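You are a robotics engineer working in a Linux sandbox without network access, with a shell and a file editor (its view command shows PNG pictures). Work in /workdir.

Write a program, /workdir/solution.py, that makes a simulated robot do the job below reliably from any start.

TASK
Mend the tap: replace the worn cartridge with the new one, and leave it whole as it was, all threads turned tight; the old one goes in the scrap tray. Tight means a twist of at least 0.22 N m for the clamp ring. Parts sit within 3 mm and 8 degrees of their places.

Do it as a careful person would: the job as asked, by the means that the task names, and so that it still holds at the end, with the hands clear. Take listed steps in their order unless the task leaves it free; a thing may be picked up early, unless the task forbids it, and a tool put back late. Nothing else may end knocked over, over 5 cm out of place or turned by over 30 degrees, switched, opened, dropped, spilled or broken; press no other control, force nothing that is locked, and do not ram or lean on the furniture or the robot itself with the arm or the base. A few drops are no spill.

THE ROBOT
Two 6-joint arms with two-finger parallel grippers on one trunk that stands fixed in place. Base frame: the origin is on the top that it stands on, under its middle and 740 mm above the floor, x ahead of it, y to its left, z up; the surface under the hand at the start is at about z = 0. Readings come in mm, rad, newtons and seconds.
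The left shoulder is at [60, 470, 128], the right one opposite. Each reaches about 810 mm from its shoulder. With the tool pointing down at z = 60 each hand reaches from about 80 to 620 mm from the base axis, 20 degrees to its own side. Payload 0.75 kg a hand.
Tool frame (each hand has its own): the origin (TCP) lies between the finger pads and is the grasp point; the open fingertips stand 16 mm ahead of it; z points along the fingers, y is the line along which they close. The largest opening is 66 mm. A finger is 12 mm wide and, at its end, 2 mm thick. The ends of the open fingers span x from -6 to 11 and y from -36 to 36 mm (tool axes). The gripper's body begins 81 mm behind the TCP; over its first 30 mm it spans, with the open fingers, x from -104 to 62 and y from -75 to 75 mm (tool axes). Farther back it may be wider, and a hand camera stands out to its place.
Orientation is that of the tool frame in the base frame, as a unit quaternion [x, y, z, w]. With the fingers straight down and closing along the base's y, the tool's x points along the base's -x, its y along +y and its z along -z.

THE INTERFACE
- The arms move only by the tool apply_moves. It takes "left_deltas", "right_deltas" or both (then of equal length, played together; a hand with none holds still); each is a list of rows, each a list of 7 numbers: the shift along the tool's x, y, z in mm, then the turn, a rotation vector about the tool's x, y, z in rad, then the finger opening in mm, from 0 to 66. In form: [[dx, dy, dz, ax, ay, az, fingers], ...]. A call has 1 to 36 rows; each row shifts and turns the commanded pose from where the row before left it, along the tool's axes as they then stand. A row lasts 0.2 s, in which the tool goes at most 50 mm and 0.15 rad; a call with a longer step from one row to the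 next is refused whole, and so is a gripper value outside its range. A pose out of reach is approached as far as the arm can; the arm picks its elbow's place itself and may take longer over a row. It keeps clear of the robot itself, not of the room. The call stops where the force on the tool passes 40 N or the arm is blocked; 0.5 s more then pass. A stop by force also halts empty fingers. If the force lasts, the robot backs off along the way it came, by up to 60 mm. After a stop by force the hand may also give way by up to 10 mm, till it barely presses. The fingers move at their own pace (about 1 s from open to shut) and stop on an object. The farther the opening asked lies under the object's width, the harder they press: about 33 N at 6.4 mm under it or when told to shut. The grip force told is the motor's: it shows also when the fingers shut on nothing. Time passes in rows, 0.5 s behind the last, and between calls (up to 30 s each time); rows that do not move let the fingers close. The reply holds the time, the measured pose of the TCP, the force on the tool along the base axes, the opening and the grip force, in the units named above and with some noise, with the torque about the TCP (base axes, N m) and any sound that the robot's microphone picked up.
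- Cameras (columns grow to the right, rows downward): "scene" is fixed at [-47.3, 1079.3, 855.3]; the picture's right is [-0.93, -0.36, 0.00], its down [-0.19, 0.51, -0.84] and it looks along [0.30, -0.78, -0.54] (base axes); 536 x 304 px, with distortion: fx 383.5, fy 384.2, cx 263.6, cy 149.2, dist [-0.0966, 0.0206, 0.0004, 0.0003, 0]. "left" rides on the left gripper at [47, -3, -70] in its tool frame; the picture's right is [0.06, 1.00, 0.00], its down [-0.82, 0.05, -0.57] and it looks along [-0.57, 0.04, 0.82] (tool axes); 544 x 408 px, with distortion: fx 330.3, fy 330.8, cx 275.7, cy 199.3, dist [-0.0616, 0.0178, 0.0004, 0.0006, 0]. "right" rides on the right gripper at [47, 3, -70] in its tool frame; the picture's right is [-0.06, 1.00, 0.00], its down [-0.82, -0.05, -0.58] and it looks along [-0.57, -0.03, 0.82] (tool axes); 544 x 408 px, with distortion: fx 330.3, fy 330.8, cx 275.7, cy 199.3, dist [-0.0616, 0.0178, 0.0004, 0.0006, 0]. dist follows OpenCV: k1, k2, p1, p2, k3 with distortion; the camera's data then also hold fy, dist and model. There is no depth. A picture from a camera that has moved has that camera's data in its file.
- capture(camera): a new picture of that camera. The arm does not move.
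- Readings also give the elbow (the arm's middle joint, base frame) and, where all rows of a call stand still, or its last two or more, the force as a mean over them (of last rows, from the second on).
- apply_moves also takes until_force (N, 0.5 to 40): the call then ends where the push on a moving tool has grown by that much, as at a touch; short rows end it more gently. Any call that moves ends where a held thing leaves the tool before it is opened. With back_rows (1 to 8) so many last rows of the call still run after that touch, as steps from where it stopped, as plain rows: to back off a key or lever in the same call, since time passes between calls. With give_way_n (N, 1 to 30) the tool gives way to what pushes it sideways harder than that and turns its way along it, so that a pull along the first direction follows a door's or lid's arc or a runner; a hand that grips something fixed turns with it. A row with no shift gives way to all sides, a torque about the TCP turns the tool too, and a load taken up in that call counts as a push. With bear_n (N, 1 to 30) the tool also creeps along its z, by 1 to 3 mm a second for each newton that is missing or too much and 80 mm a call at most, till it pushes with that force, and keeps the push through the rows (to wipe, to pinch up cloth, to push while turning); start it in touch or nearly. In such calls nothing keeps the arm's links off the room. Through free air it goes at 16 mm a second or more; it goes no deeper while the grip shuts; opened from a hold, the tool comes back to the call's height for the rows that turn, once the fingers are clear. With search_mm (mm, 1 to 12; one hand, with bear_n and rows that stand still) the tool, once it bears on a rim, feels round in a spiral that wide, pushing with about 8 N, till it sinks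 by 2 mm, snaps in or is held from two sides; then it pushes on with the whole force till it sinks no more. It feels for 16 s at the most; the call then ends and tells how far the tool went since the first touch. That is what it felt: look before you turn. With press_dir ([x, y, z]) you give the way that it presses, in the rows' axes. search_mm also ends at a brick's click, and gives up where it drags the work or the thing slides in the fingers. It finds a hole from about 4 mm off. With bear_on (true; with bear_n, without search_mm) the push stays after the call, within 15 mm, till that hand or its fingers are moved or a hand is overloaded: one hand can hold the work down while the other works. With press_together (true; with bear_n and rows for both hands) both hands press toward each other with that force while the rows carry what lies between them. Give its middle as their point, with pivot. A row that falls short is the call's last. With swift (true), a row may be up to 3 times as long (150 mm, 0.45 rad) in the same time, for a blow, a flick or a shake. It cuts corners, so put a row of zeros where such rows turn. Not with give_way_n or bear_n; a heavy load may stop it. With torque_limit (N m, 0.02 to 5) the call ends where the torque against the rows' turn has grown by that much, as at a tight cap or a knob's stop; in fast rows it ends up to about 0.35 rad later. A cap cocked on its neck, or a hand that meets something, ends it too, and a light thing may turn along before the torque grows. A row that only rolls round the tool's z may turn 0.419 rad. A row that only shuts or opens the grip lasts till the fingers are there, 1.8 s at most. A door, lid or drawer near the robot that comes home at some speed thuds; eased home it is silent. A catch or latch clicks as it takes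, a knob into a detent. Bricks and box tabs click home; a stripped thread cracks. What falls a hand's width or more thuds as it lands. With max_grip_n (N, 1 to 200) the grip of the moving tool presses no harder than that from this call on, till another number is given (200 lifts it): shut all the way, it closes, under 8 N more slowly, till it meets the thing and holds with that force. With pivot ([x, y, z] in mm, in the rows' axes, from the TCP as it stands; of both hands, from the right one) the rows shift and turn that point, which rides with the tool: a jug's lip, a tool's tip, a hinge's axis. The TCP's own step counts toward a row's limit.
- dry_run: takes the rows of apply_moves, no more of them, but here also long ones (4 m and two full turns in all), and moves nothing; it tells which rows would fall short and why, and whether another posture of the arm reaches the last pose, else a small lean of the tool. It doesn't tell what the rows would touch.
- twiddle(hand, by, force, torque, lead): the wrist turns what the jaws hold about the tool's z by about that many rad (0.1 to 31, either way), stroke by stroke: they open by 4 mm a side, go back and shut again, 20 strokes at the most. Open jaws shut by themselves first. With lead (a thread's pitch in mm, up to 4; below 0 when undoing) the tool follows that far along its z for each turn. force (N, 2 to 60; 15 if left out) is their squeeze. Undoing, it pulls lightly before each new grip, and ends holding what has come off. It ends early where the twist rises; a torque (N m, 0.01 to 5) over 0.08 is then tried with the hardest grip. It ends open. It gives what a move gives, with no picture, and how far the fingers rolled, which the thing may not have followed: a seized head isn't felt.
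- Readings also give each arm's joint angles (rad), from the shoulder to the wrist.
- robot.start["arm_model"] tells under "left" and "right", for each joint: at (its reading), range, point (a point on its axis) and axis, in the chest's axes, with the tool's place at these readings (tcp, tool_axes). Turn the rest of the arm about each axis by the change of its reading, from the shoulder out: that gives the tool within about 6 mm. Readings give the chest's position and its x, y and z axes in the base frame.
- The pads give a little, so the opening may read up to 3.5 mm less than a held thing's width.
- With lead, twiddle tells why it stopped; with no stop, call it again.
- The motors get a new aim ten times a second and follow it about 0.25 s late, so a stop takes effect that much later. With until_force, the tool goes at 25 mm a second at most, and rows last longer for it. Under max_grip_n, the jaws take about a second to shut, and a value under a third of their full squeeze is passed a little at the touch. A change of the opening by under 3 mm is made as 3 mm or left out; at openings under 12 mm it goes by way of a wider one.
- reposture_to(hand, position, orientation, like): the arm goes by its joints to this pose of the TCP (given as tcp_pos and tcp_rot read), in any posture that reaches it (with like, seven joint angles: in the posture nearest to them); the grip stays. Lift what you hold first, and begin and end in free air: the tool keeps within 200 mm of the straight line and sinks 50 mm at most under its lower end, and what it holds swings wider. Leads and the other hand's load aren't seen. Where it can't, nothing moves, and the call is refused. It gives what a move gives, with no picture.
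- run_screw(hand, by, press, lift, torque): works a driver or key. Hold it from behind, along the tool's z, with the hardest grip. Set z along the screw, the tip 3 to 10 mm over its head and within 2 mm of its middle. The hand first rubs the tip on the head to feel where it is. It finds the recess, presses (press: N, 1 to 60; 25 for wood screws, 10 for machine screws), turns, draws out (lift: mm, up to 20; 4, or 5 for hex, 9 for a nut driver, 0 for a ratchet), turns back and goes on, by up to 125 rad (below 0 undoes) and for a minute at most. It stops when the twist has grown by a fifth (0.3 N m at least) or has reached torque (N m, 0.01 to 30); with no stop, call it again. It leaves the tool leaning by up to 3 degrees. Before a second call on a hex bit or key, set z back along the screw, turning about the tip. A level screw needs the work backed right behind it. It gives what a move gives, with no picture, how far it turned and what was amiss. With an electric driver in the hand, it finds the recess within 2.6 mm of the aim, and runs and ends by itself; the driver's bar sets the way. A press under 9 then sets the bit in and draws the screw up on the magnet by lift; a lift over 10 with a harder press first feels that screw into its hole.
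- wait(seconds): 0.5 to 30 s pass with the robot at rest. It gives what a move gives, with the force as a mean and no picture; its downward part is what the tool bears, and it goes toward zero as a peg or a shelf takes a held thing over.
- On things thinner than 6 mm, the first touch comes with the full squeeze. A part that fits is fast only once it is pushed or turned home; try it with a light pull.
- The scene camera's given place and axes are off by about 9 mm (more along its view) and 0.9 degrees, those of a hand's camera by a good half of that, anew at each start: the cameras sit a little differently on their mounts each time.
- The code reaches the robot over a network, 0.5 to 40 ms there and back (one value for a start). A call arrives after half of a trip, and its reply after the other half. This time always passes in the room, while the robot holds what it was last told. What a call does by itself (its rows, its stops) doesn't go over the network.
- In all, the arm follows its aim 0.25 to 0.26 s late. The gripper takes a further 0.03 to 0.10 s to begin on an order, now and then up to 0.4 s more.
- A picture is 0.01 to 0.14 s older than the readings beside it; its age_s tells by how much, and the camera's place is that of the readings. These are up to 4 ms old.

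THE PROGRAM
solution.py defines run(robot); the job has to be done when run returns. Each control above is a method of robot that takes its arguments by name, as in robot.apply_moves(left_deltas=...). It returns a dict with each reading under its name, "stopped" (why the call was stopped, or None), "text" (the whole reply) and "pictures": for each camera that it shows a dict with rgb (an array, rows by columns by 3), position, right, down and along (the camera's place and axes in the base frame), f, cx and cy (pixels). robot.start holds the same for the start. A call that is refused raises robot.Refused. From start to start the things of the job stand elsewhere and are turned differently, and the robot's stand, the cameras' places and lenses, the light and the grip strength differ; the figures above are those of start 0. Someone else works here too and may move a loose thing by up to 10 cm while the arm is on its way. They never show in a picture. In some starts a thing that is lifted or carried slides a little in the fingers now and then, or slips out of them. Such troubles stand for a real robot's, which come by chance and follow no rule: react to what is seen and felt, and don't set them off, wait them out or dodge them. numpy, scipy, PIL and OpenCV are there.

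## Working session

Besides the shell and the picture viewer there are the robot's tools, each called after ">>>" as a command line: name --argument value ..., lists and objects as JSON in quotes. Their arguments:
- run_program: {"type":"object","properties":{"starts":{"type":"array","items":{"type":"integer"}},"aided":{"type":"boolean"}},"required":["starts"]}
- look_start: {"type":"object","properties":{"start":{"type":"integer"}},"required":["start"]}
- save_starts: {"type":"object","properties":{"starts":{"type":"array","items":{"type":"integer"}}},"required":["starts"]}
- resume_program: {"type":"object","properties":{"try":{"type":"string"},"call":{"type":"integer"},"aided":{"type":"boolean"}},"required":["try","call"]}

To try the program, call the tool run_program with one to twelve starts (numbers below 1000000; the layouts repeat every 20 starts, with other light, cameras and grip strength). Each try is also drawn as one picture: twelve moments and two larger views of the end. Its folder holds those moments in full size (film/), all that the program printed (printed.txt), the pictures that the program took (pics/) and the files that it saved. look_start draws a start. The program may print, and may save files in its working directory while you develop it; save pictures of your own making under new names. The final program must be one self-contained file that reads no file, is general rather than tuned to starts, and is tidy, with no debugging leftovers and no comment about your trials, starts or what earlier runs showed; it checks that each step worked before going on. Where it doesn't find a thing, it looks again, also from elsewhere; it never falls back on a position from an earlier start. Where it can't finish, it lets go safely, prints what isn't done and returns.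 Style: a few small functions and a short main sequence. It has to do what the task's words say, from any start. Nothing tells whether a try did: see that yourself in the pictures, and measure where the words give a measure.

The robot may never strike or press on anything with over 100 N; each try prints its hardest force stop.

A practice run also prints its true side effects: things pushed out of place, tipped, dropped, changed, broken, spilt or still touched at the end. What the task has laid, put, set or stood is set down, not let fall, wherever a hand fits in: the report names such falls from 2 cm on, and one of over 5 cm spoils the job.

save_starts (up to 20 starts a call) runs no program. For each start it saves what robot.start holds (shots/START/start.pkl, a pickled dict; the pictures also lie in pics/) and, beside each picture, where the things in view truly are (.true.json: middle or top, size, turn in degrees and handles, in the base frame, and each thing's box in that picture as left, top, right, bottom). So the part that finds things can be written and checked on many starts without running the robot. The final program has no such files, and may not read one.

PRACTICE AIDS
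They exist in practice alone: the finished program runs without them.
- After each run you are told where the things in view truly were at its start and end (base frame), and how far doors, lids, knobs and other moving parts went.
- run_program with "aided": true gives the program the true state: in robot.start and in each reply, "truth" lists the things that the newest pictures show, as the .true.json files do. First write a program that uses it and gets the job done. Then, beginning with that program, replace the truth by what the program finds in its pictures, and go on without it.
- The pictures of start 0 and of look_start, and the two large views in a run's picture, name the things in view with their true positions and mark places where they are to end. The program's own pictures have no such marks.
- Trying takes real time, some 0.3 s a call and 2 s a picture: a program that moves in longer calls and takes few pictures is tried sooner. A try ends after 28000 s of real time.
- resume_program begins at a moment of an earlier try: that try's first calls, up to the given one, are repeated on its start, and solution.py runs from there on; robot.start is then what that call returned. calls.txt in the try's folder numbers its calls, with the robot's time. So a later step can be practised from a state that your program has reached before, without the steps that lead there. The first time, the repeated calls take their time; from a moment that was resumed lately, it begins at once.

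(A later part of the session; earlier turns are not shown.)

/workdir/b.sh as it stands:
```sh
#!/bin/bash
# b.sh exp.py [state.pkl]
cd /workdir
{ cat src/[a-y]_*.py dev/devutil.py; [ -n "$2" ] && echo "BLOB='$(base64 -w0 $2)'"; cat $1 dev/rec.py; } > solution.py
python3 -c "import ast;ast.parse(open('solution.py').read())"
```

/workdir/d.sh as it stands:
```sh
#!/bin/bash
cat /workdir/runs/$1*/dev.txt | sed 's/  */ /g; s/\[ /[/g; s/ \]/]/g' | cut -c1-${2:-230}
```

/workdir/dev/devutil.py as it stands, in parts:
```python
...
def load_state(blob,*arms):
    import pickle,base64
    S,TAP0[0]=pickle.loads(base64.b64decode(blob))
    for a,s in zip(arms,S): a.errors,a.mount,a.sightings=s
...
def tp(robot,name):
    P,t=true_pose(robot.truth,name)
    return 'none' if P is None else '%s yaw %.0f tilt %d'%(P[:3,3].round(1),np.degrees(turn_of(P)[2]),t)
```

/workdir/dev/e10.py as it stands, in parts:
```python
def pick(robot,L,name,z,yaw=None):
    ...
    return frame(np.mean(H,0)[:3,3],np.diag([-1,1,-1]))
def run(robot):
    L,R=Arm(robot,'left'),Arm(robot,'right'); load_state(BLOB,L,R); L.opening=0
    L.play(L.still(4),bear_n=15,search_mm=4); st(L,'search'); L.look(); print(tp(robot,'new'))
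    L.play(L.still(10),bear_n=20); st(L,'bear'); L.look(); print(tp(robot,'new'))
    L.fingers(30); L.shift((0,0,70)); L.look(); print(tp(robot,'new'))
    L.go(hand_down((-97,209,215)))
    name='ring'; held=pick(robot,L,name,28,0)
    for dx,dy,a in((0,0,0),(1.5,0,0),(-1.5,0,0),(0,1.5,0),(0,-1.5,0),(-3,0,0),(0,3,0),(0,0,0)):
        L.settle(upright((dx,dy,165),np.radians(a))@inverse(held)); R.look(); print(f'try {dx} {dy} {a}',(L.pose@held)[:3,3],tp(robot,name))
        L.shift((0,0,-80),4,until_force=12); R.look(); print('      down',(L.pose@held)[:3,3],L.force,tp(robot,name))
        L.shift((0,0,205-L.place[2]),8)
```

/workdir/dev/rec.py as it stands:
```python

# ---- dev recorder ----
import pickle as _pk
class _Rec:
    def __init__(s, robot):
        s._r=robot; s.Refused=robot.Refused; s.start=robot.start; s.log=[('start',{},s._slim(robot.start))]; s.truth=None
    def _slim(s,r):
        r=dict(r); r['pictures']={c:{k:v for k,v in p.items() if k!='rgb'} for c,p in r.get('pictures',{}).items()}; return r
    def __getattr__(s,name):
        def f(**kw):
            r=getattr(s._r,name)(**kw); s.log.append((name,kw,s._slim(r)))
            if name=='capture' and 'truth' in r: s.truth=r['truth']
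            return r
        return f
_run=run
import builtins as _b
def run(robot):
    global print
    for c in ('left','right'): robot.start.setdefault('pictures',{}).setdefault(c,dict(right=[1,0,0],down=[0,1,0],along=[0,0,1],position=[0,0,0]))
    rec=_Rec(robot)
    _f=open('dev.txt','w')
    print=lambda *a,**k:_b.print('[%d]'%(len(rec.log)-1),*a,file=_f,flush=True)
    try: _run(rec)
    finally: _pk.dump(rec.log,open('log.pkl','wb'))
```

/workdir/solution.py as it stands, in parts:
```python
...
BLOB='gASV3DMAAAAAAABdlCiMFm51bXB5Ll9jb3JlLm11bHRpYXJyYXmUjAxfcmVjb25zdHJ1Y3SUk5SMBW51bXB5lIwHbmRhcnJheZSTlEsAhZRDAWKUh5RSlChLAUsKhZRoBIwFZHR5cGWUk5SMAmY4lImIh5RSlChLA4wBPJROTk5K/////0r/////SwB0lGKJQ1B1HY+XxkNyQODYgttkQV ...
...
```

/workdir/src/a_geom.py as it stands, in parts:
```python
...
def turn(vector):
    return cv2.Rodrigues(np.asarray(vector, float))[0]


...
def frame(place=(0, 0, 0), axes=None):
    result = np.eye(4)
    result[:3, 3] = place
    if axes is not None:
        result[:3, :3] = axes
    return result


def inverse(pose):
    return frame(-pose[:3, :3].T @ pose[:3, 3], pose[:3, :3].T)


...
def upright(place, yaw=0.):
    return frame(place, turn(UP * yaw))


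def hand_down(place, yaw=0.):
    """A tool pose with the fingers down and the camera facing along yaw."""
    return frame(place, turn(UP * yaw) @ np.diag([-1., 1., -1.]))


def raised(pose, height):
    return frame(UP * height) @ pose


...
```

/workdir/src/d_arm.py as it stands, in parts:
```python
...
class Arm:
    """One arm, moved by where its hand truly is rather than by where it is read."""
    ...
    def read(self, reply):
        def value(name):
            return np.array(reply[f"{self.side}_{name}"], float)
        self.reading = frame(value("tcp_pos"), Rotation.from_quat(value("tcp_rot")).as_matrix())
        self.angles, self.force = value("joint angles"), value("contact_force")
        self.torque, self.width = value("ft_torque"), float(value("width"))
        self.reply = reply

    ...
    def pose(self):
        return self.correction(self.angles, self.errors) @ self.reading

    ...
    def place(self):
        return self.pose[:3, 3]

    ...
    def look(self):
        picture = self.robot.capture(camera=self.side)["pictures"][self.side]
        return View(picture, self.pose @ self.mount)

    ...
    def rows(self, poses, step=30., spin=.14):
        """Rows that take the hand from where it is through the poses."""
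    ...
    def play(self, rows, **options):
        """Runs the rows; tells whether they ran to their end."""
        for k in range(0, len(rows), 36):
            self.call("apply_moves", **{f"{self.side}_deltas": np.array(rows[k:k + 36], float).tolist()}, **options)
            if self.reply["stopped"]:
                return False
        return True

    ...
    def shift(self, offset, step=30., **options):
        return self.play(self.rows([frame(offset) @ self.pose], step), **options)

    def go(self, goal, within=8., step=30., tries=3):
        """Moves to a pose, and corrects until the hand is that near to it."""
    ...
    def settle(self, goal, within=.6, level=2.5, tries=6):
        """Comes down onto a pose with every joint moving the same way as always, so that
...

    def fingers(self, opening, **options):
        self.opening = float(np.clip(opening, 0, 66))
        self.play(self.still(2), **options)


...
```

```bash
cd /workdir; python3 - <<'E'
s=open('src/d_arm.py').read()
b=s.index("    def fingers(self")
s=s[:b]+'''    def wobble_down(self, depth, radius, count=36, twist=0.):
        """Sinks while the wrist sways the fingers in a small circle."""
        start, wrist, poses = self.pose, frame((0, 0, -200)), []
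        for k in range(1, count + 1):
            share = min(.4 + .8 * k / count, 1, (count - k) / 4)
            sway = share * radius / 200 * np.array([np.cos(k * .9), np.sin(k * .9), 0])
            poses.append(raised(start, -depth * k / count) @ wrist @ frame(axes=turn(sway)) @ inverse(wrist)
                         @ upright((0, 0, 0), share * twist * np.sin(k * .55)))
        return self.play(self.rows(poses))

'''+s[b:]
open('src/d_arm.py','w').write(s)
s=open('dev/e10.py').read()
s=s[:s.index('def run(')]
open('dev/pick.py','w').write(s)
open('dev/e11.py','w').write(s+'''def run(robot):
    L,R=Arm(robot,'left'),Arm(robot,'right'); load_state(BLOB,L,R); L.opening=0
    L.fingers(30); L.shift((0,0,80)); L.look(); print(tp(robot,'new'))
    L.go(hand_down((-97,209,215)))
    name='ring'; held=pick(robot,L,name,26,0)
    for dx,dy,a in((0,0,0),(1.5,0,0),(-1.5,0,0),(0,1.5,0),(0,-1.5,0),(0,0,-90),(1.5,0,-90),(-1.5,0,-90),(0,1.5,-90),(0,-1.5,-90)):
        L.go(upright((dx,dy,175),np.radians(a))@inverse(held))
        L.settle(upright((dx,dy,165),np.radians(a))@inverse(held)); L.shift((0,0,-38),8);  R.look(); print(f'try {dx} {dy} {a}',(L.pose@held)[:3,3],tp(robot,name))
        for k in range(3):
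            L.wobble_down(11,3); R.look(); print('      down',(L.pose@held)[:3,3],L.force,tp(robot,name))
        L.shift((0,0,215-L.place[2]),8)
''')
E
./b.sh dev/e11.py runs/009_start1/state.pkl
```

```text
(no output)
```

>>> resume_program --try "013_start1" --call 370 --aided true

```text
start 1: the program ran to its end; ended at 705 s after 160 calls; force stops 1, the hardest at 40 N; side effects: monobloc nut is still touched; picture: runs/015_start1/film.png
truly, at the start (base frame, mm): new cartridge middle [292.0, -30.0, 33.0], turned 141.0 degrees; tap lever middle [270.0, 100.0, 157.0], turned -90.0 degrees; chrome shroud middle [300.0, 100.0, 115.0], turned -90.0 degrees; scrap tray top [145.0, -19.0, 4.0], turned -69.0 degrees; leaflet middle [630.0, 228.0, 133.0], turned -93.0 degrees; scrap tray middle [145.0, -19.0, 13.0], turned -69.0 degrees
truly, at the end (base frame, mm): new cartridge middle [299.0, 99.0, 126.0], turned -89.0 degrees; tap lever middle [251.0, 230.0, 18.0], turned -91.0 degrees; clamp ring middle [302.0, 101.0, 182.0], turned 89.0 degrees; chrome shroud middle [282.0, 309.0, 23.0], turned -90.0 degrees; worn cartridge middle [144.0, 3.0, 37.0], turned -93.0 degrees; scrap tray top [145.0, -19.0, 4.0], turned -69.0 degrees; scrap tray middle [145.0, -19.0, 13.0], turned -69.0 degrees; leaflet middle [630.0, 228.0, 133.0], turned -93.0 degrees
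```

```bash
cd /workdir; ./d.sh 015 500
```

```text
[3] [0.5 0. 91.8] yaw 0 tilt 0
[13] grip l t 333.5 p [-94.16 209.13 25.7] tilt [0.09 0.19] yaw 0.1 F [0.2 0. 7.9] T [-0.15 0.08 -0.02] w 43.4 gf 32.9
[24] ring [4.18 -0.42 25.76] [-2. 1. 166.] yaw -75 tilt 0
[30] try 0 0 0 [0.78 -1.03 128.78] [1. -1. 129.] yaw -75 tilt 0
[32] down [0.93 -1.97 115.5] [-2.5 2.2 -0.2] [1. -2. 115.] yaw -76 tilt 2
[34] down [0.97 -0.46 104.5] [-4.2 5.8 0.] [1. -1. 105.] yaw -76 tilt 5
[36] down [0.61 -0.16 101.99] [-2.1 1.1 18.5] [0. 0. 102.] yaw -77 tilt 0
[46] try 1.5 0 0 [1.79 -0.9 130.62] [1. -1. 131.] yaw -77 tilt 1
[48] down [1.38 -1.51 119.16] [0.1 -2.4 3.4] [1. -1. 119.] yaw -77 tilt 1
[50] down [1.71 -0.59 107.59] [-4.9 4.2 1.5] [1. -1. 108.] yaw -78 tilt 4
[52] down [0.96 -0.16 101.77] [-2.4 3.1 13.] [0. 0. 102.] yaw -79 tilt 0
[61] try -1.5 0 0 [-0.37 -0.56 129.67] [-1. -1. 130.] yaw -78 tilt 1
[63] down [-0.12 -1.31 117.37] [-1.8 1.3 0.3] [-1. -1. 118.] yaw -79 tilt 1
[65] down [0.73 -0.26 106.16] [2. -2.4 3.7] [0. 0. 107.] yaw -79 tilt 1
[67] down [1.08 -0.38 101.81] [0.9 -0.9 15.3] [0. 0. 102.] yaw -80 tilt 0
[73] try 0 1.5 0 [0.8 1.62 133.79] [0. 2. 134.] yaw -80 tilt 1
[75] down [2.12 1.19 123.48] [1.6 -1.7 2.6] [1. 1. 124.] yaw -81 tilt 2
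[77] down [1.55 0.29 113.28] [1.5 -2.4 3.2] [1. 1. 113.] yaw -81 tilt 2
[79] down [1.47 -0.64 103.55] [1.3 -3.5 6.5] [1. 0. 104.] yaw -83 tilt 3
[85] try 0 -1.5 0 [1.07 -2.22 134.79] [0. -2. 134.] yaw -83 tilt 3
[87] down [2.85 -1.11 121.94] [0.2 -0.5 2.] [2. -1. 122.] yaw -83 tilt 2
[89] down [1.39 -2.93 112.48] [1.7 -3.8 3.5] [1. -3. 113.] yaw -84 tilt 3
[91] down [2.87 -1.34 103.66] [2.3 -3.1 12.3] [1. -1. 104.] yaw -89 tilt 7
[101] try 0 0 -90 [2.51 -7.57 147.22] [3. -5. 148.] yaw -178 tilt 5
[103] down [3.03 -11.01 139.46] [5.3 -7.1 25.5] [3. -8. 140.] yaw -178 tilt 4
[105] down [3.11 -12.46 132.8] [2. -3.4 27.9] [4. -10. 133.] yaw -178 tilt 4
[107] down [4.28 -13.95 128.18] [-0.7 0.4 -1.2] [4. -11. 129.] yaw -178 tilt 5
[114] try 1.5 0 -90 [4.59 -3.01 131.78] [5. -2. 133.] yaw -179 tilt 9
[116] down [4.1 -5.02 126.53] [4.5 -6.4 17.7] [5. -3. 127.] yaw -179 tilt 8
[118] down [3.7 -6.3 125.19] [-0.7 0.4 27.] [4. -4. 127.] yaw -179 tilt 7
[120] down [3.11 -9.56 118.68] [-3.3 3.6 28.] [4. -5. 123.] yaw 180 tilt 3
[130] try -1.5 0 -90 [-0.13 -0.59 134.95] [1. 3. 139.] yaw 180 tilt 6
[132] down [-0.61 -3.95 124.48] [1.8 -4.6 5.5] [0. 0. 129.] yaw 180 tilt 6
[134] down [-0.05 -7.95 120.68] [0. -1.3 10.] [1. -3. 125.] yaw 180 tilt 4
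[136] down [-0.19 -10.04 116.76] [-0.6 -0.2 16.3] [0. -5. 121.] yaw 180 tilt 4
[142] try 0 1.5 -90 [1.41 -0.47 134.5] [2. 3. 139.] yaw 180 tilt 7
[144] down [1.54 -1.08 125.05] [0. 0.7 1.5] [2. 3. 130.] yaw 180 tilt 6
[146] down [2.22 -6.16 119.87] [0.5 -4.1 8.1] [3. -2. 124.] yaw 180 tilt 5
[148] down [-0.1 -9.13 116.12] [0.2 -2.9 16.2] [0. -4. 121.] yaw 180 tilt 4
[153] try 0 -1.5 -90 [1.31 -1.58 126.96] [2. 2. 131.] yaw 180 tilt 8
[155] down [2.4 -6.46 121.54] [1.7 -3.6 9.5] [3. -2. 126.] yaw 180 tilt 7
[157] down [3.04 -9.1 118.48] [1.7 -4.3 19.1] [4. -4. 123.] yaw 180 tilt 4
[159] down [2.56 -10.78 116.75] [-1.9 0.6 25.7] [3. -5. 123.] yaw 180 tilt 3
```

```bash
cd /workdir && ls -la . src dev tmp | head -120 && cat b.sh d.sh && cat src/a_geom.py src/b_view.py
```

```text
.:
total 88
drwxr-xr-x  9 agent agent  4096 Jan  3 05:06 .
drwxr-xr-x 22 root  root   4096 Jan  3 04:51 ..
-rwxr-xr-x  1 agent agent   231 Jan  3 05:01 b.sh
-rwxr-xr-x  1 agent agent   102 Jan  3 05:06 d.sh
drwxr-xr-x  2 agent agent  4096 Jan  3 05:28 dev
drwxr-xr-x  2 agent agent  4096 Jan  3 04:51 pics
drwxr-xr-x 19 agent agent  4096 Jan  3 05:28 runs
drwxr-xr-x 22 agent agent  4096 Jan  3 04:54 shots
-rw-r--r--  1 agent agent 41785 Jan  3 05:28 solution.py
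drwxr-xr-x  2 agent agent  4096 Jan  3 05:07 src
drwxr-xr-x  3 agent agent  4096 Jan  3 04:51 start0
drwxr-xr-x  2 agent agent  4096 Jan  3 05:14 tmp

dev:
total 88
drwxr-xr-x 2 agent agent 4096 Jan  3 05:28 .
drwxr-xr-x 9 agent agent 4096 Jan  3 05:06 ..
-rw-r--r-- 1 agent agent  271 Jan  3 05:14 S.py
-rw-r--r-- 1 agent agent 1123 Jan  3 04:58 data.py
-rw-r--r-- 1 agent agent 2050 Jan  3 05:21 devutil.py
-rw-r--r-- 1 agent agent 1036 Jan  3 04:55 e1.py
-rw-r--r-- 1 agent agent 1461 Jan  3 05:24 e10.py
-rw-r--r-- 1 agent agent 1420 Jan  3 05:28 e11.py
-rw-r--r-- 1 agent agent  809 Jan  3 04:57 e2.py
-rw-r--r-- 1 agent agent 1259 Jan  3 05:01 e3.py
-rw-r--r-- 1 agent agent 1093 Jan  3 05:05 e4.py
-rw-r--r-- 1 agent agent  599 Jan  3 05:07 e5.py
-rw-r--r-- 1 agent agent 1581 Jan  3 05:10 e6.py
-rw-r--r-- 1 agent agent  721 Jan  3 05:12 e7.py
-rw-r--r-- 1 agent agent 1196 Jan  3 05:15 e8.py
-rw-r--r-- 1 agent agent 1372 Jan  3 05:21 e9.py
-rw-r--r-- 1 agent agent 2909 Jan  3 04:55 lib0.py
-rw-r--r-- 1 agent agent  641 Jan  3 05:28 pick.py
-rw-r--r-- 1 agent agent  985 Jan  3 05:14 plot.py
-rw-r--r-- 1 agent agent  995 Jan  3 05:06 rec.py
-rw-r--r-- 1 agent agent 5081 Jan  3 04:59 vis0.py

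src:
total 32
drwxr-xr-x 2 agent agent 4096 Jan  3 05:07 .
drwxr-xr-x 9 agent agent 4096 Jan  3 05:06 ..
-rw-r--r-- 1 agent agent 2936 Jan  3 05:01 a_geom.py
-rw-r--r-- 1 agent agent 3348 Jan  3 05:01 b_view.py
-rw-r--r-- 1 agent agent 6092 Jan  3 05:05 c_calib.py
-rw-r--r-- 1 agent agent 7220 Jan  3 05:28 d_arm.py

tmp:
total 14860
drwxr-xr-x 2 agent agent    4096 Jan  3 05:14 .
drwxr-xr-x 9 agent agent    4096 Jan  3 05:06 ..
-rw-r--r-- 1 agent agent 1483665 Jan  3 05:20 a.png
-rw-r--r-- 1 agent agent  644440 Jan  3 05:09 b.png
-rw-r--r-- 1 agent agent 1063670 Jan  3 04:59 fits.pkl
-rw-r--r-- 1 agent agent 4277433 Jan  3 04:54 m_left.png
-rw-r--r-- 1 agent agent 3874776 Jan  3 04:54 m_right.png
-rw-r--r-- 1 agent agent 3811908 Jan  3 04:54 m_scene.png
-rw-r--r-- 1 agent agent     778 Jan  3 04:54 mont.py
-rw-r--r-- 1 agent agent     674 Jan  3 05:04 pics.py
-rw-r--r-- 1 agent agent     424 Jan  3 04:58 t1.py
-rw-r--r-- 1 agent agent    1066 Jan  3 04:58 t2.py
-rw-r--r-- 1 agent agent     618 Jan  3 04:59 t3.py
-rw-r--r-- 1 agent agent     744 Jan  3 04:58 t4.py
-rw-r--r-- 1 agent agent    1375 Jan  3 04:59 t5.py
-rw-r--r-- 1 agent agent    1035 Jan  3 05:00 t6.py
-rw-r--r-- 1 agent agent    3777 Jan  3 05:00 t7.py
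-rw-r--r-- 1 agent agent     770 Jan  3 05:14 t8.py
#!/bin/bash
# b.sh exp.py [state.pkl]
cd /workdir
{ cat src/[a-y]_*.py dev/devutil.py; [ -n "$2" ] && echo "BLOB='$(base64 -w0 $2)'"; cat $1 dev/rec.py; } > solution.py
python3 -c "import ast;ast.parse(open('solution.py').read())"
#!/bin/bash
cat /workdir/runs/$1*/dev.txt | sed 's/  */ /g; s/\[ /[/g; s/ \]/]/g' | cut -c1-${2:-230}
"""Replace the cartridge of a mixer tap.

All places are in the tap's frame (mm): the origin lies on the table under the
tap's axis, the spout points along -x and z is up. Each arm finds this frame,
and its own errors, by looking at the tap's wooden plate.
"""
import cv2
import numpy as np
from scipy.ndimage import gaussian_filter1d, map_coordinates
from scipy.spatial.transform import Rotation

UP = np.array([0., 0., 1.])
PLATE = np.array([45., 60., 14.])  # half length, half width, thickness
SCREWS = np.array([(x, y, 14.5) for x in (-35, 35) for y in (-50, 50)])
# One finger's outline as the hand camera sees it (tool axes, y from the pad).
FINGER = np.array([(16., 19.6, -25.), (7.8, 1.4, 16.), (7.75, 0., 16.),
                   (-2.15, 0., 16.), (-20.6, 5.1, -35.)])


class Failed(Exception):
    """A step that cannot be carried out."""


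# ---------------------------------------------------------------- geometry

def turn(vector):
    return cv2.Rodrigues(np.asarray(vector, float))[0]


def turn_of(matrix):
    return Rotation.from_matrix(matrix[:3, :3]).as_rotvec()


def frame(place=(0, 0, 0), axes=None):
    result = np.eye(4)
    result[:3, 3] = place
    if axes is not None:
        result[:3, :3] = axes
    return result


def inverse(pose):
    return frame(-pose[:3, :3].T @ pose[:3, 3], pose[:3, :3].T)


def carry(pose, points):
    return np.asarray(points, float) @ pose[:3, :3].T + pose[:3, 3]


def nudged(pose, change):
    """The pose shifted by change[:3] and turned in place by change[3:6]."""
    return frame(pose[:3, 3] + change[:3], turn(change[3:6]) @ pose[:3, :3])


def gap(pose, goal):
    """The change that takes a pose to a goal."""
    return np.r_[goal[:3, 3] - pose[:3, 3], turn_of(goal[:3, :3] @ pose[:3, :3].T)]


def upright(place, yaw=0.):
    return frame(place, turn(UP * yaw))


def hand_down(place, yaw=0.):
    """A tool pose with the fingers down and the camera facing along yaw."""
    return frame(place, turn(UP * yaw) @ np.diag([-1., 1., -1.]))


def raised(pose, height):
    return frame(UP * height) @ pose


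def wrap(angle):
    return (angle + np.pi) % (2 * np.pi) - np.pi


def unit(vectors):
    return vectors / (np.linalg.norm(vectors, axis=-1, keepdims=True) + 1e-12)


def slopes(function, x, steps):
    """The function's value and its change per step of each unknown."""
    value = function(x)
    return value, np.array([(function(x + 1e-3 * step) - value) * 1e3
                            for step in np.diag(steps)]).T


def solve(misfit, x, spread, rounds=4):
    """Robust least squares; the unknowns are expected within spread of zero."""
    for k in range(rounds):
        value, slope = slopes(misfit, x, spread)
        weighted = slope.T / (1 + (value / (1.5 if k else 4)) ** 2)
        x = x - spread * np.linalg.solve(weighted @ slope + np.eye(len(x)),
                                         weighted @ value + x / spread)
    return x


# ---------------------------------------------------------------- pictures

def sample(image, pixels):
    return map_coordinates(image, [pixels[..., 1], pixels[..., 0]], order=1, cval=np.nan)


def camera_pose(picture):
    axes = np.c_[picture["right"], picture["down"], picture["along"]]
    return frame(picture["position"], Rotation.from_matrix(axes).as_matrix())


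class View:
    """A picture, its lens and the pose that it was taken from."""

    def __init__(self, picture, pose):
        self.rgb = picture["rgb"].astype(np.float32)
        self.red, self.green, self.blue = cv2.split(cv2.GaussianBlur(self.rgb, (0, 0), .7))
        self.lens = np.array([[picture["f"], 0, picture["cx"]],
                              [0, picture.get("fy", picture["f"]), picture["cy"]], [0, 0, 1.]])
        self.dist = np.array(picture.get("dist", np.zeros(5)), float)
        self.pose = pose

    def project(self, points, pose=None):
        seen = carry(inverse(self.pose if pose is None else pose), points)
        depth = np.maximum(seen[..., 2], 1)
        x, y = seen[..., 0] / depth, seen[..., 1] / depth
        k1, k2, p1, p2, k3 = self.dist
        r = np.minimum(x * x + y * y, 2)
        gain = 1 + r * (k1 + r * (k2 + r * k3))
        bent = np.stack([x * gain + 2 * p1 * x * y + p2 * (r + 2 * x * x),
                         y * gain + 2 * p2 * x * y + p1 * (r + 2 * y * y)], -1)
        return bent * np.diag(self.lens)[:2] + self.lens[:2, 2]

    def at_height(self, pixels, height):
        """Where the rays through the pixels meet a level plane."""
        flat = cv2.undistortPoints(np.array(pixels, float).reshape(-1, 1, 2), self.lens, self.dist)
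        rays = np.c_[flat[:, 0], np.ones(len(flat))] @ self.pose[:3, :3].T
        return self.pose[:3, 3] + rays * (height - self.pose[2, 3]) / np.minimum(rays[:, 2:], -1e-3)

    def normals(self, points, tangents):
        """The pixels of outline points and the directions across the outline."""
        pixels = self.project(points)
        along = unit(self.project(points + .2 * unit(tangents)) - pixels)
        return pixels, along[:, ::-1] * (-1, 1)

    def wood(self):
        r, g, b = self.red + 6, self.green + 6, self.blue + 6
        return ((g > 1.12 * b) & (r > 1.07 * g) & (r < 1.9 * g) & (g > 35)).astype(np.float32)


def scan_lines(pixels, normals, reach):
    return pixels[:, None] + np.arange(-reach - 3, reach + 3.1, .5)[:, None] * normals[:, None]


def rise(image, lines):
    return gaussian_filter1d(sample(image, lines), 1.2, axis=1, order=1)


def strongest(lines, strength, allowed, least):
    """The best edge on each scan line, to a fraction of a pixel, and whether it is one."""
    strength = np.nan_to_num(strength)
    score = np.where(allowed, strength, 0)[:, 6:-6]
    i, k = np.arange(len(score)), score.argmax(1) + 6
    a, b, c = strength[i, k - 1], strength[i, k], strength[i, k + 1]
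    shift = .5 * (a - c) / np.minimum(a - 2 * b + c, -1e-6)
    found = (score.max(1) > least) & (b >= a) & (b >= c)
    return lines[i, k] + shift[:, None] * (lines[:, 1] - lines[:, 0]), found


def grid(half_x, half_y, step, height=0.):
    x, y = np.meshgrid(np.arange(-half_x, half_x + step / 2, step),
                       np.arange(-half_y, half_y + step / 2, step), indexing="ij")
    return np.stack([x, y, np.full_like(x, height)], -1)
```

```bash
cd /workdir && cat src/c_calib.py src/d_arm.py
```

```text
# ------------------------------------------- the fingers and the tap's plate

def finger_outline(width):
    shares = (np.linspace(0, .95, 30), np.linspace(.4, .6, 3),
              np.linspace(.12, .88, 14), np.linspace(.06, 1, 30))
    points, tangents = [], []
    for side in (-1, 1):
        corners = (FINGER + (0, width / 2, 0)) * (1, side, 1)
        for start, end, share in zip(corners, corners[1:], shares):
            points.append(start + share[:, None] * (end - start))
            tangents.append(np.tile(side * (end - start), (len(share), 1)))
    return np.vstack(points), np.vstack(tangents)


def fit_mount(view, width):
    """The camera's true pose on the hand, from the fingers' outline, or None."""
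    given, grey = view.pose, (view.red + view.green + view.blue) / 3
    points, tangents = finger_outline(width)
    normals = view.normals(points, tangents)[1][::3]
    shifts = np.stack(np.meshgrid(*[np.arange(-14, 14.1, 1.4)] * 3), -1).reshape(-1, 1, 3)
    pixels = view.project(points[::3] - shifts)
    black = np.percentile(grey, 12) + 16
    dark = cv2.GaussianBlur((grey < black).astype(np.float32), (0, 0), 2)
    score = np.nansum(sample(dark, pixels - 5 * normals) - sample(dark, pixels + 5 * normals), 1)
    x = np.r_[shifts[score.argmax(), 0], 0, 0, 0]
    for reach in (8, 4, 2):
        view.pose = nudged(given, x)
        pixels, normals = view.normals(points, tangents)
        lines = scan_lines(pixels, normals, reach)
        edge, found = strongest(lines, rise(grey, lines), np.roll(sample(grey, lines), 7, 1) < black, 2)

        def misfit(x):
            return ((view.project(points, nudged(given, x)) - edge) * normals).sum(1)[found] * 6 / reach
        x = solve(misfit, x, np.repeat([5, .007], 3))
    return nudged(given, x) if (abs(misfit(x)) < 2).sum() > 90 else None


def spot_plate(view, half, yaws):
    """The pose near the origin where the picture looks most like the plate, and a score."""
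    cells = grid(half + 84, half + 84, 3., PLATE[2])
    pixels = view.project(cells)
    wood = np.nan_to_num(sample(view.wood(), pixels))
    table = np.nan_to_num(sample((view.blue > 1.15 * view.red).astype(np.float32), pixels))
    best = (-1, None)
    for yaw in yaws:
        outside = (abs(grid(84, 84, 3.) @ turn(UP * yaw)) - PLATE)[..., :2].max(-1)
        inner, outer = (outside < 0) & (outside > -16), (outside > 3) & (outside < 15)
        score = np.minimum(*[cv2.matchTemplate(image, (band / band.sum()).astype(np.float32), cv2.TM_CCORR)
                             for image, band in ((wood - table, inner), (table - wood, outer))])
        i, j = np.unravel_index(score.argmax(), score.shape)
        if score[i, j] > best[0]:
            best = (score[i, j], upright(cells[i + 28, j + 28] * (1, 1, 0), yaw))
    return best


def plate_edges(view, reach):
    """Points on the plate's top edges, the pixels where they are seen, and their normals."""
    points, tangents, eye = [], [], view.pose[:3, 3]
    for out in np.array([(1., 0, 0), (0, 1, 0), (-1, 0, 0), (0, -1, 0)]):
        along = np.cross(UP, out)
        length = abs(along) @ PLATE - 3
        if not .015 < (out @ eye - abs(out) @ PLATE) / eye[2] < .2:  # a thin side face blurs the edge
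            steps = np.arange(-length, length + .1, 1.5)[:, None]
            points.append((out + UP) * PLATE + steps * along)
            tangents.append(np.tile(along, (len(steps), 1)))
    points = np.vstack(points)
    pixels, normals = view.normals(points, np.vstack(tangents))
    lines = scan_lines(pixels, normals, reach)
    side = np.maximum(0, ((view.project(points * (1, 1, 0)) - pixels) * normals).sum(1))
    beyond = sample(view.blue - view.red, lines + ((side + 4)[:, None] * normals)[:, None])
    allowed = (np.roll(sample(view.wood(), lines), 6, 1) > .5) & (beyond > 0)
    edge, found = strongest(lines, rise(-view.red, lines), allowed, 3)
    return points[found], edge[found], normals[found]


def screw_pixel(view, place):
    """The middle of the grey screw head near a place on the plate, or None."""
    patch = grid(7, 7, .35)
    radius = np.linalg.norm(patch, axis=-1)
    rim = (radius > 5.8) & (radius < 7)
    for _ in range(4):
        pixels = view.project(patch + place)
        red, blue = sample(view.red, pixels), sample(view.blue, pixels)
        if np.isnan(red).any():
            return None
        warmth = np.percentile((blue / (red + 1))[radius < 4], 85) * red - blue
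        around = np.median(warmth[rim])
        if around < 12:
            return None
        head = np.clip(1.5 - 2 * warmth / around, 0, 1) * (radius < 6)
        place = place + (head[..., None] * patch).sum((0, 1)) / head.sum()
    clean = np.percentile(warmth[rim], 3) > .5 * around and 22 < head.sum() * .35 ** 2 < 70
    return view.project(place) if clean else None


def fit_plate(view, spread):
    """Corrects the view's pose by the plate; gives the weight of that measurement, or None."""
    start, x, spread = view.pose, np.zeros(7), np.r_[np.repeat(spread, 3), .2]
    for reach in (14, 7, 4, 2.5, 2):
        points, edge, normals = plate_edges(view, reach)
        screws = [(place, screw_pixel(view, place)) for place in SCREWS if reach < 10]
        screws = [pair for pair in screws if pair[1] is not None]

        def misfit(x):
            pose = nudged(start, x)
            parts = [((view.project(points, pose) - edge) * normals).sum(1) + x[6]]
            parts += [view.project(place, pose) - pixel for place, pixel in screws] * 8
            return np.concatenate(parts) * 5 / reach
        x = solve(misfit, x, spread)
        view.pose = nudged(start, x)
    value, slope = slopes(misfit, x, spread)
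    good = abs(value) < 2
    if VERB: print('   plate', good.sum(), len(good), len(screws), x[:3], np.degrees(x[3:6]), '%.2f %.2f' % (x[6], value[good].std() * .4))  #DEV
    if good.sum() < 90 or good.mean() < .7 or len(screws) < 2:
        view.pose = start
        return None
    known = np.linalg.inv(slope[good].T @ slope[good] / 4 + np.eye(7))[:6, :6]
    return known * np.outer(spread[:6], spread[:6])


# -------------------------------------------------------------------- arms

class Arm:
    """One arm, moved by where its hand truly is rather than by where it is read."""

    JOINTS = (0, 1, 3, 4, 5, 6)
    BACK_OFF = np.array([.016, 0, 0, -.034, 0, .034])
    # Unknown errors: the tap's x, y and yaw, the table's height, six joint offsets.
    SPREAD = np.array([500, 500, 3, 2, .002, .02, .02, .05, .05, .05])

    def __init__(self, robot, side):
        self.robot, self.side = robot, side
        self.model = robot.start["arm_model"][side]
        self.chest = np.array(robot.start["chest position"])
        self.errors = np.zeros(len(self.SPREAD))
        self.sightings = []
        self.opening = 66.
        self.read(robot.start)
        self.given_mount = self.mount = inverse(self.reading) @ camera_pose(robot.start["pictures"][side])

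    def read(self, reply):
        def value(name):
            return np.array(reply[f"{self.side}_{name}"], float)
        self.reading = frame(value("tcp_pos"), Rotation.from_quat(value("tcp_rot")).as_matrix())
        self.angles, self.force = value("joint angles"), value("contact_force")
        self.torque, self.width = value("ft_torque"), float(value("width"))
        self.reply = reply

    def call(self, name, **arguments):
        self.read(getattr(self.robot, name)(**arguments))

    def chain(self, angles):
        pose = np.eye(4)
        for j, angle in zip(self.JOINTS, angles):
            axes = turn(np.array(self.model["axis"][j]) * (angle - self.model["at"][j]))
            point = self.chest + self.model["point"][j]
            pose = pose @ frame(point - axes @ point, axes)
        return pose

    def correction(self, angles, errors):
        """Takes a pose as it is read to the true pose in the tap's frame."""
        angles = angles[list(self.JOINTS)]
        tap = upright((errors[0], errors[1], errors[3]), errors[2])
        return inverse(tap) @ self.chain(angles + errors[4:]) @ inverse(self.chain(angles))

    @property
    def pose(self):
        return self.correction(self.angles, self.errors) @ self.reading

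    @property
    def place(self):
        return self.pose[:3, 3]

    def from_base(self, point):
        return carry(inverse(upright((*self.errors[:2], 0), self.errors[2])), point)

    def look(self):
        picture = self.robot.capture(camera=self.side)["pictures"][self.side]
        return View(picture, self.pose @ self.mount)

    def learn(self, view, doubt):
        """Refits the arm's errors to all sightings of the plate, this one included."""
        camera, angles = self.reading @ self.mount, self.angles
        play = slopes(lambda e: gap(view.pose, self.correction(angles, e) @ camera), self.errors,
                      np.r_[.2, .2, 0, .2, np.full(6, .002)])[1]
        weight = np.linalg.inv(np.linalg.cholesky(doubt + play @ play.T))
        self.sightings.append((angles, camera, view.pose, weight))
        self.errors = solve(lambda e: np.concatenate([w @ gap(seen, self.correction(a, e) @ c) / 2
                                                      for a, c, seen, w in self.sightings]),
                            self.errors, self.SPREAD)
        if VERB: print('   learn', self.errors[[0, 1, 3]], np.degrees(self.errors[[2, 4, 5, 6, 7, 8, 9]]), 'left', show(gap(self.pose, view.pose @ inverse(self.mount))))  #DEV

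    def rows(self, poses, step=30., spin=.14):
        """Rows that take the hand from where it is through the poses."""
        rows, here = [], self.pose
        for pose in poses:
            change = gap(here, pose)
            count = int(np.ceil(max(np.linalg.norm(change[:3]) / step, np.linalg.norm(change[3:]) / spin, 1)))
            for _ in range(count):
                there = nudged(here, change / count)
                row = inverse(here) @ there
                rows.append([*row[:3, 3], *turn_of(row), self.opening])
                here = there
        return rows

    def play(self, rows, **options):
        """Runs the rows; tells whether they ran to their end."""
        for k in range(0, len(rows), 36):
            self.call("apply_moves", **{f"{self.side}_deltas": np.array(rows[k:k + 36], float).tolist()}, **options)
            if self.reply["stopped"]:
                return False
        return True

    def still(self, count):
        return [[0, 0, 0, 0, 0, 0, self.opening]] * count

    def shift(self, offset, step=30., **options):
        return self.play(self.rows([frame(offset) @ self.pose], step), **options)

    def go(self, goal, within=8., step=30., tries=3):
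        """Moves to a pose, and corrects until the hand is that near to it."""
        for _ in range(tries):
            if np.linalg.norm(gap(self.pose, goal) * np.repeat([1, 60], 3)) < within:
                return True
            if not self.play(self.rows([goal], step)):
                return False
        return False

    def settle(self, goal, within=.6, level=2.5, tries=6):
        """Comes down onto a pose with every joint moving the same way as always, so that
        friction and play leave the hand at the same spot each time."""
        for k in range(tries):
            angles = self.angles[list(self.JOINTS)]
            swing = self.chain(angles + self.BACK_OFF) @ inverse(self.chain(angles))
            aim = nudged(self.pose, gap(self.pose, goal) * (1 if k < 2 else .6))
            above = raised(aim @ inverse(self.reading) @ swing @ self.reading, 35)
            self.play(self.rows([above, above, aim], 12) + self.still(1))
            miss = gap(self.pose, goal)
            if np.hypot(*miss[:2]) < within and abs(miss[2]) < level and np.linalg.norm(miss[3:]) < .02 * within:
                break
        if VERB: print('   settle', k + 1, show(miss))  #DEV

    def wobble_down(self, depth, radius, count=36, twist=0.):
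        """Sinks while the wrist sways the fingers in a small circle."""
        start, wrist, poses = self.pose, frame((0, 0, -200)), []
        for k in range(1, count + 1):
            share = min(.4 + .8 * k / count, 1, (count - k) / 4)
            sway = share * radius / 200 * np.array([np.cos(k * .9), np.sin(k * .9), 0])
            poses.append(raised(start, -depth * k / count) @ wrist @ frame(axes=turn(sway)) @ inverse(wrist)
                         @ upright((0, 0, 0), share * twist * np.sin(k * .55)))
        return self.play(self.rows(poses))

    def fingers(self, opening, **options):
        self.opening = float(np.clip(opening, 0, 66))
        self.play(self.still(2), **options)


def aim_camera(arm, eye, target):
    """The tool pose from which the hand's camera looks from eye at target."""
    along = unit(np.subtract(target, eye))
    right = unit(np.cross(UP, along))
    return frame(eye, np.c_[right, np.cross(along, right), along]) @ inverse(arm.mount)


def sight_plate(arm, search=0):
    """Looks at the plate and corrects the arm by it; gives the view, or None."""
    view = arm.look()
    if search:
        score, plate = spot_plate(view, search, [0.])
        view.pose = inverse(plate) @ view.pose
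    doubt = fit_plate(view, (20, .06) if search else (4, .012))
    if doubt is None:
        return None
    arm.learn(view, doubt)
    return view
```

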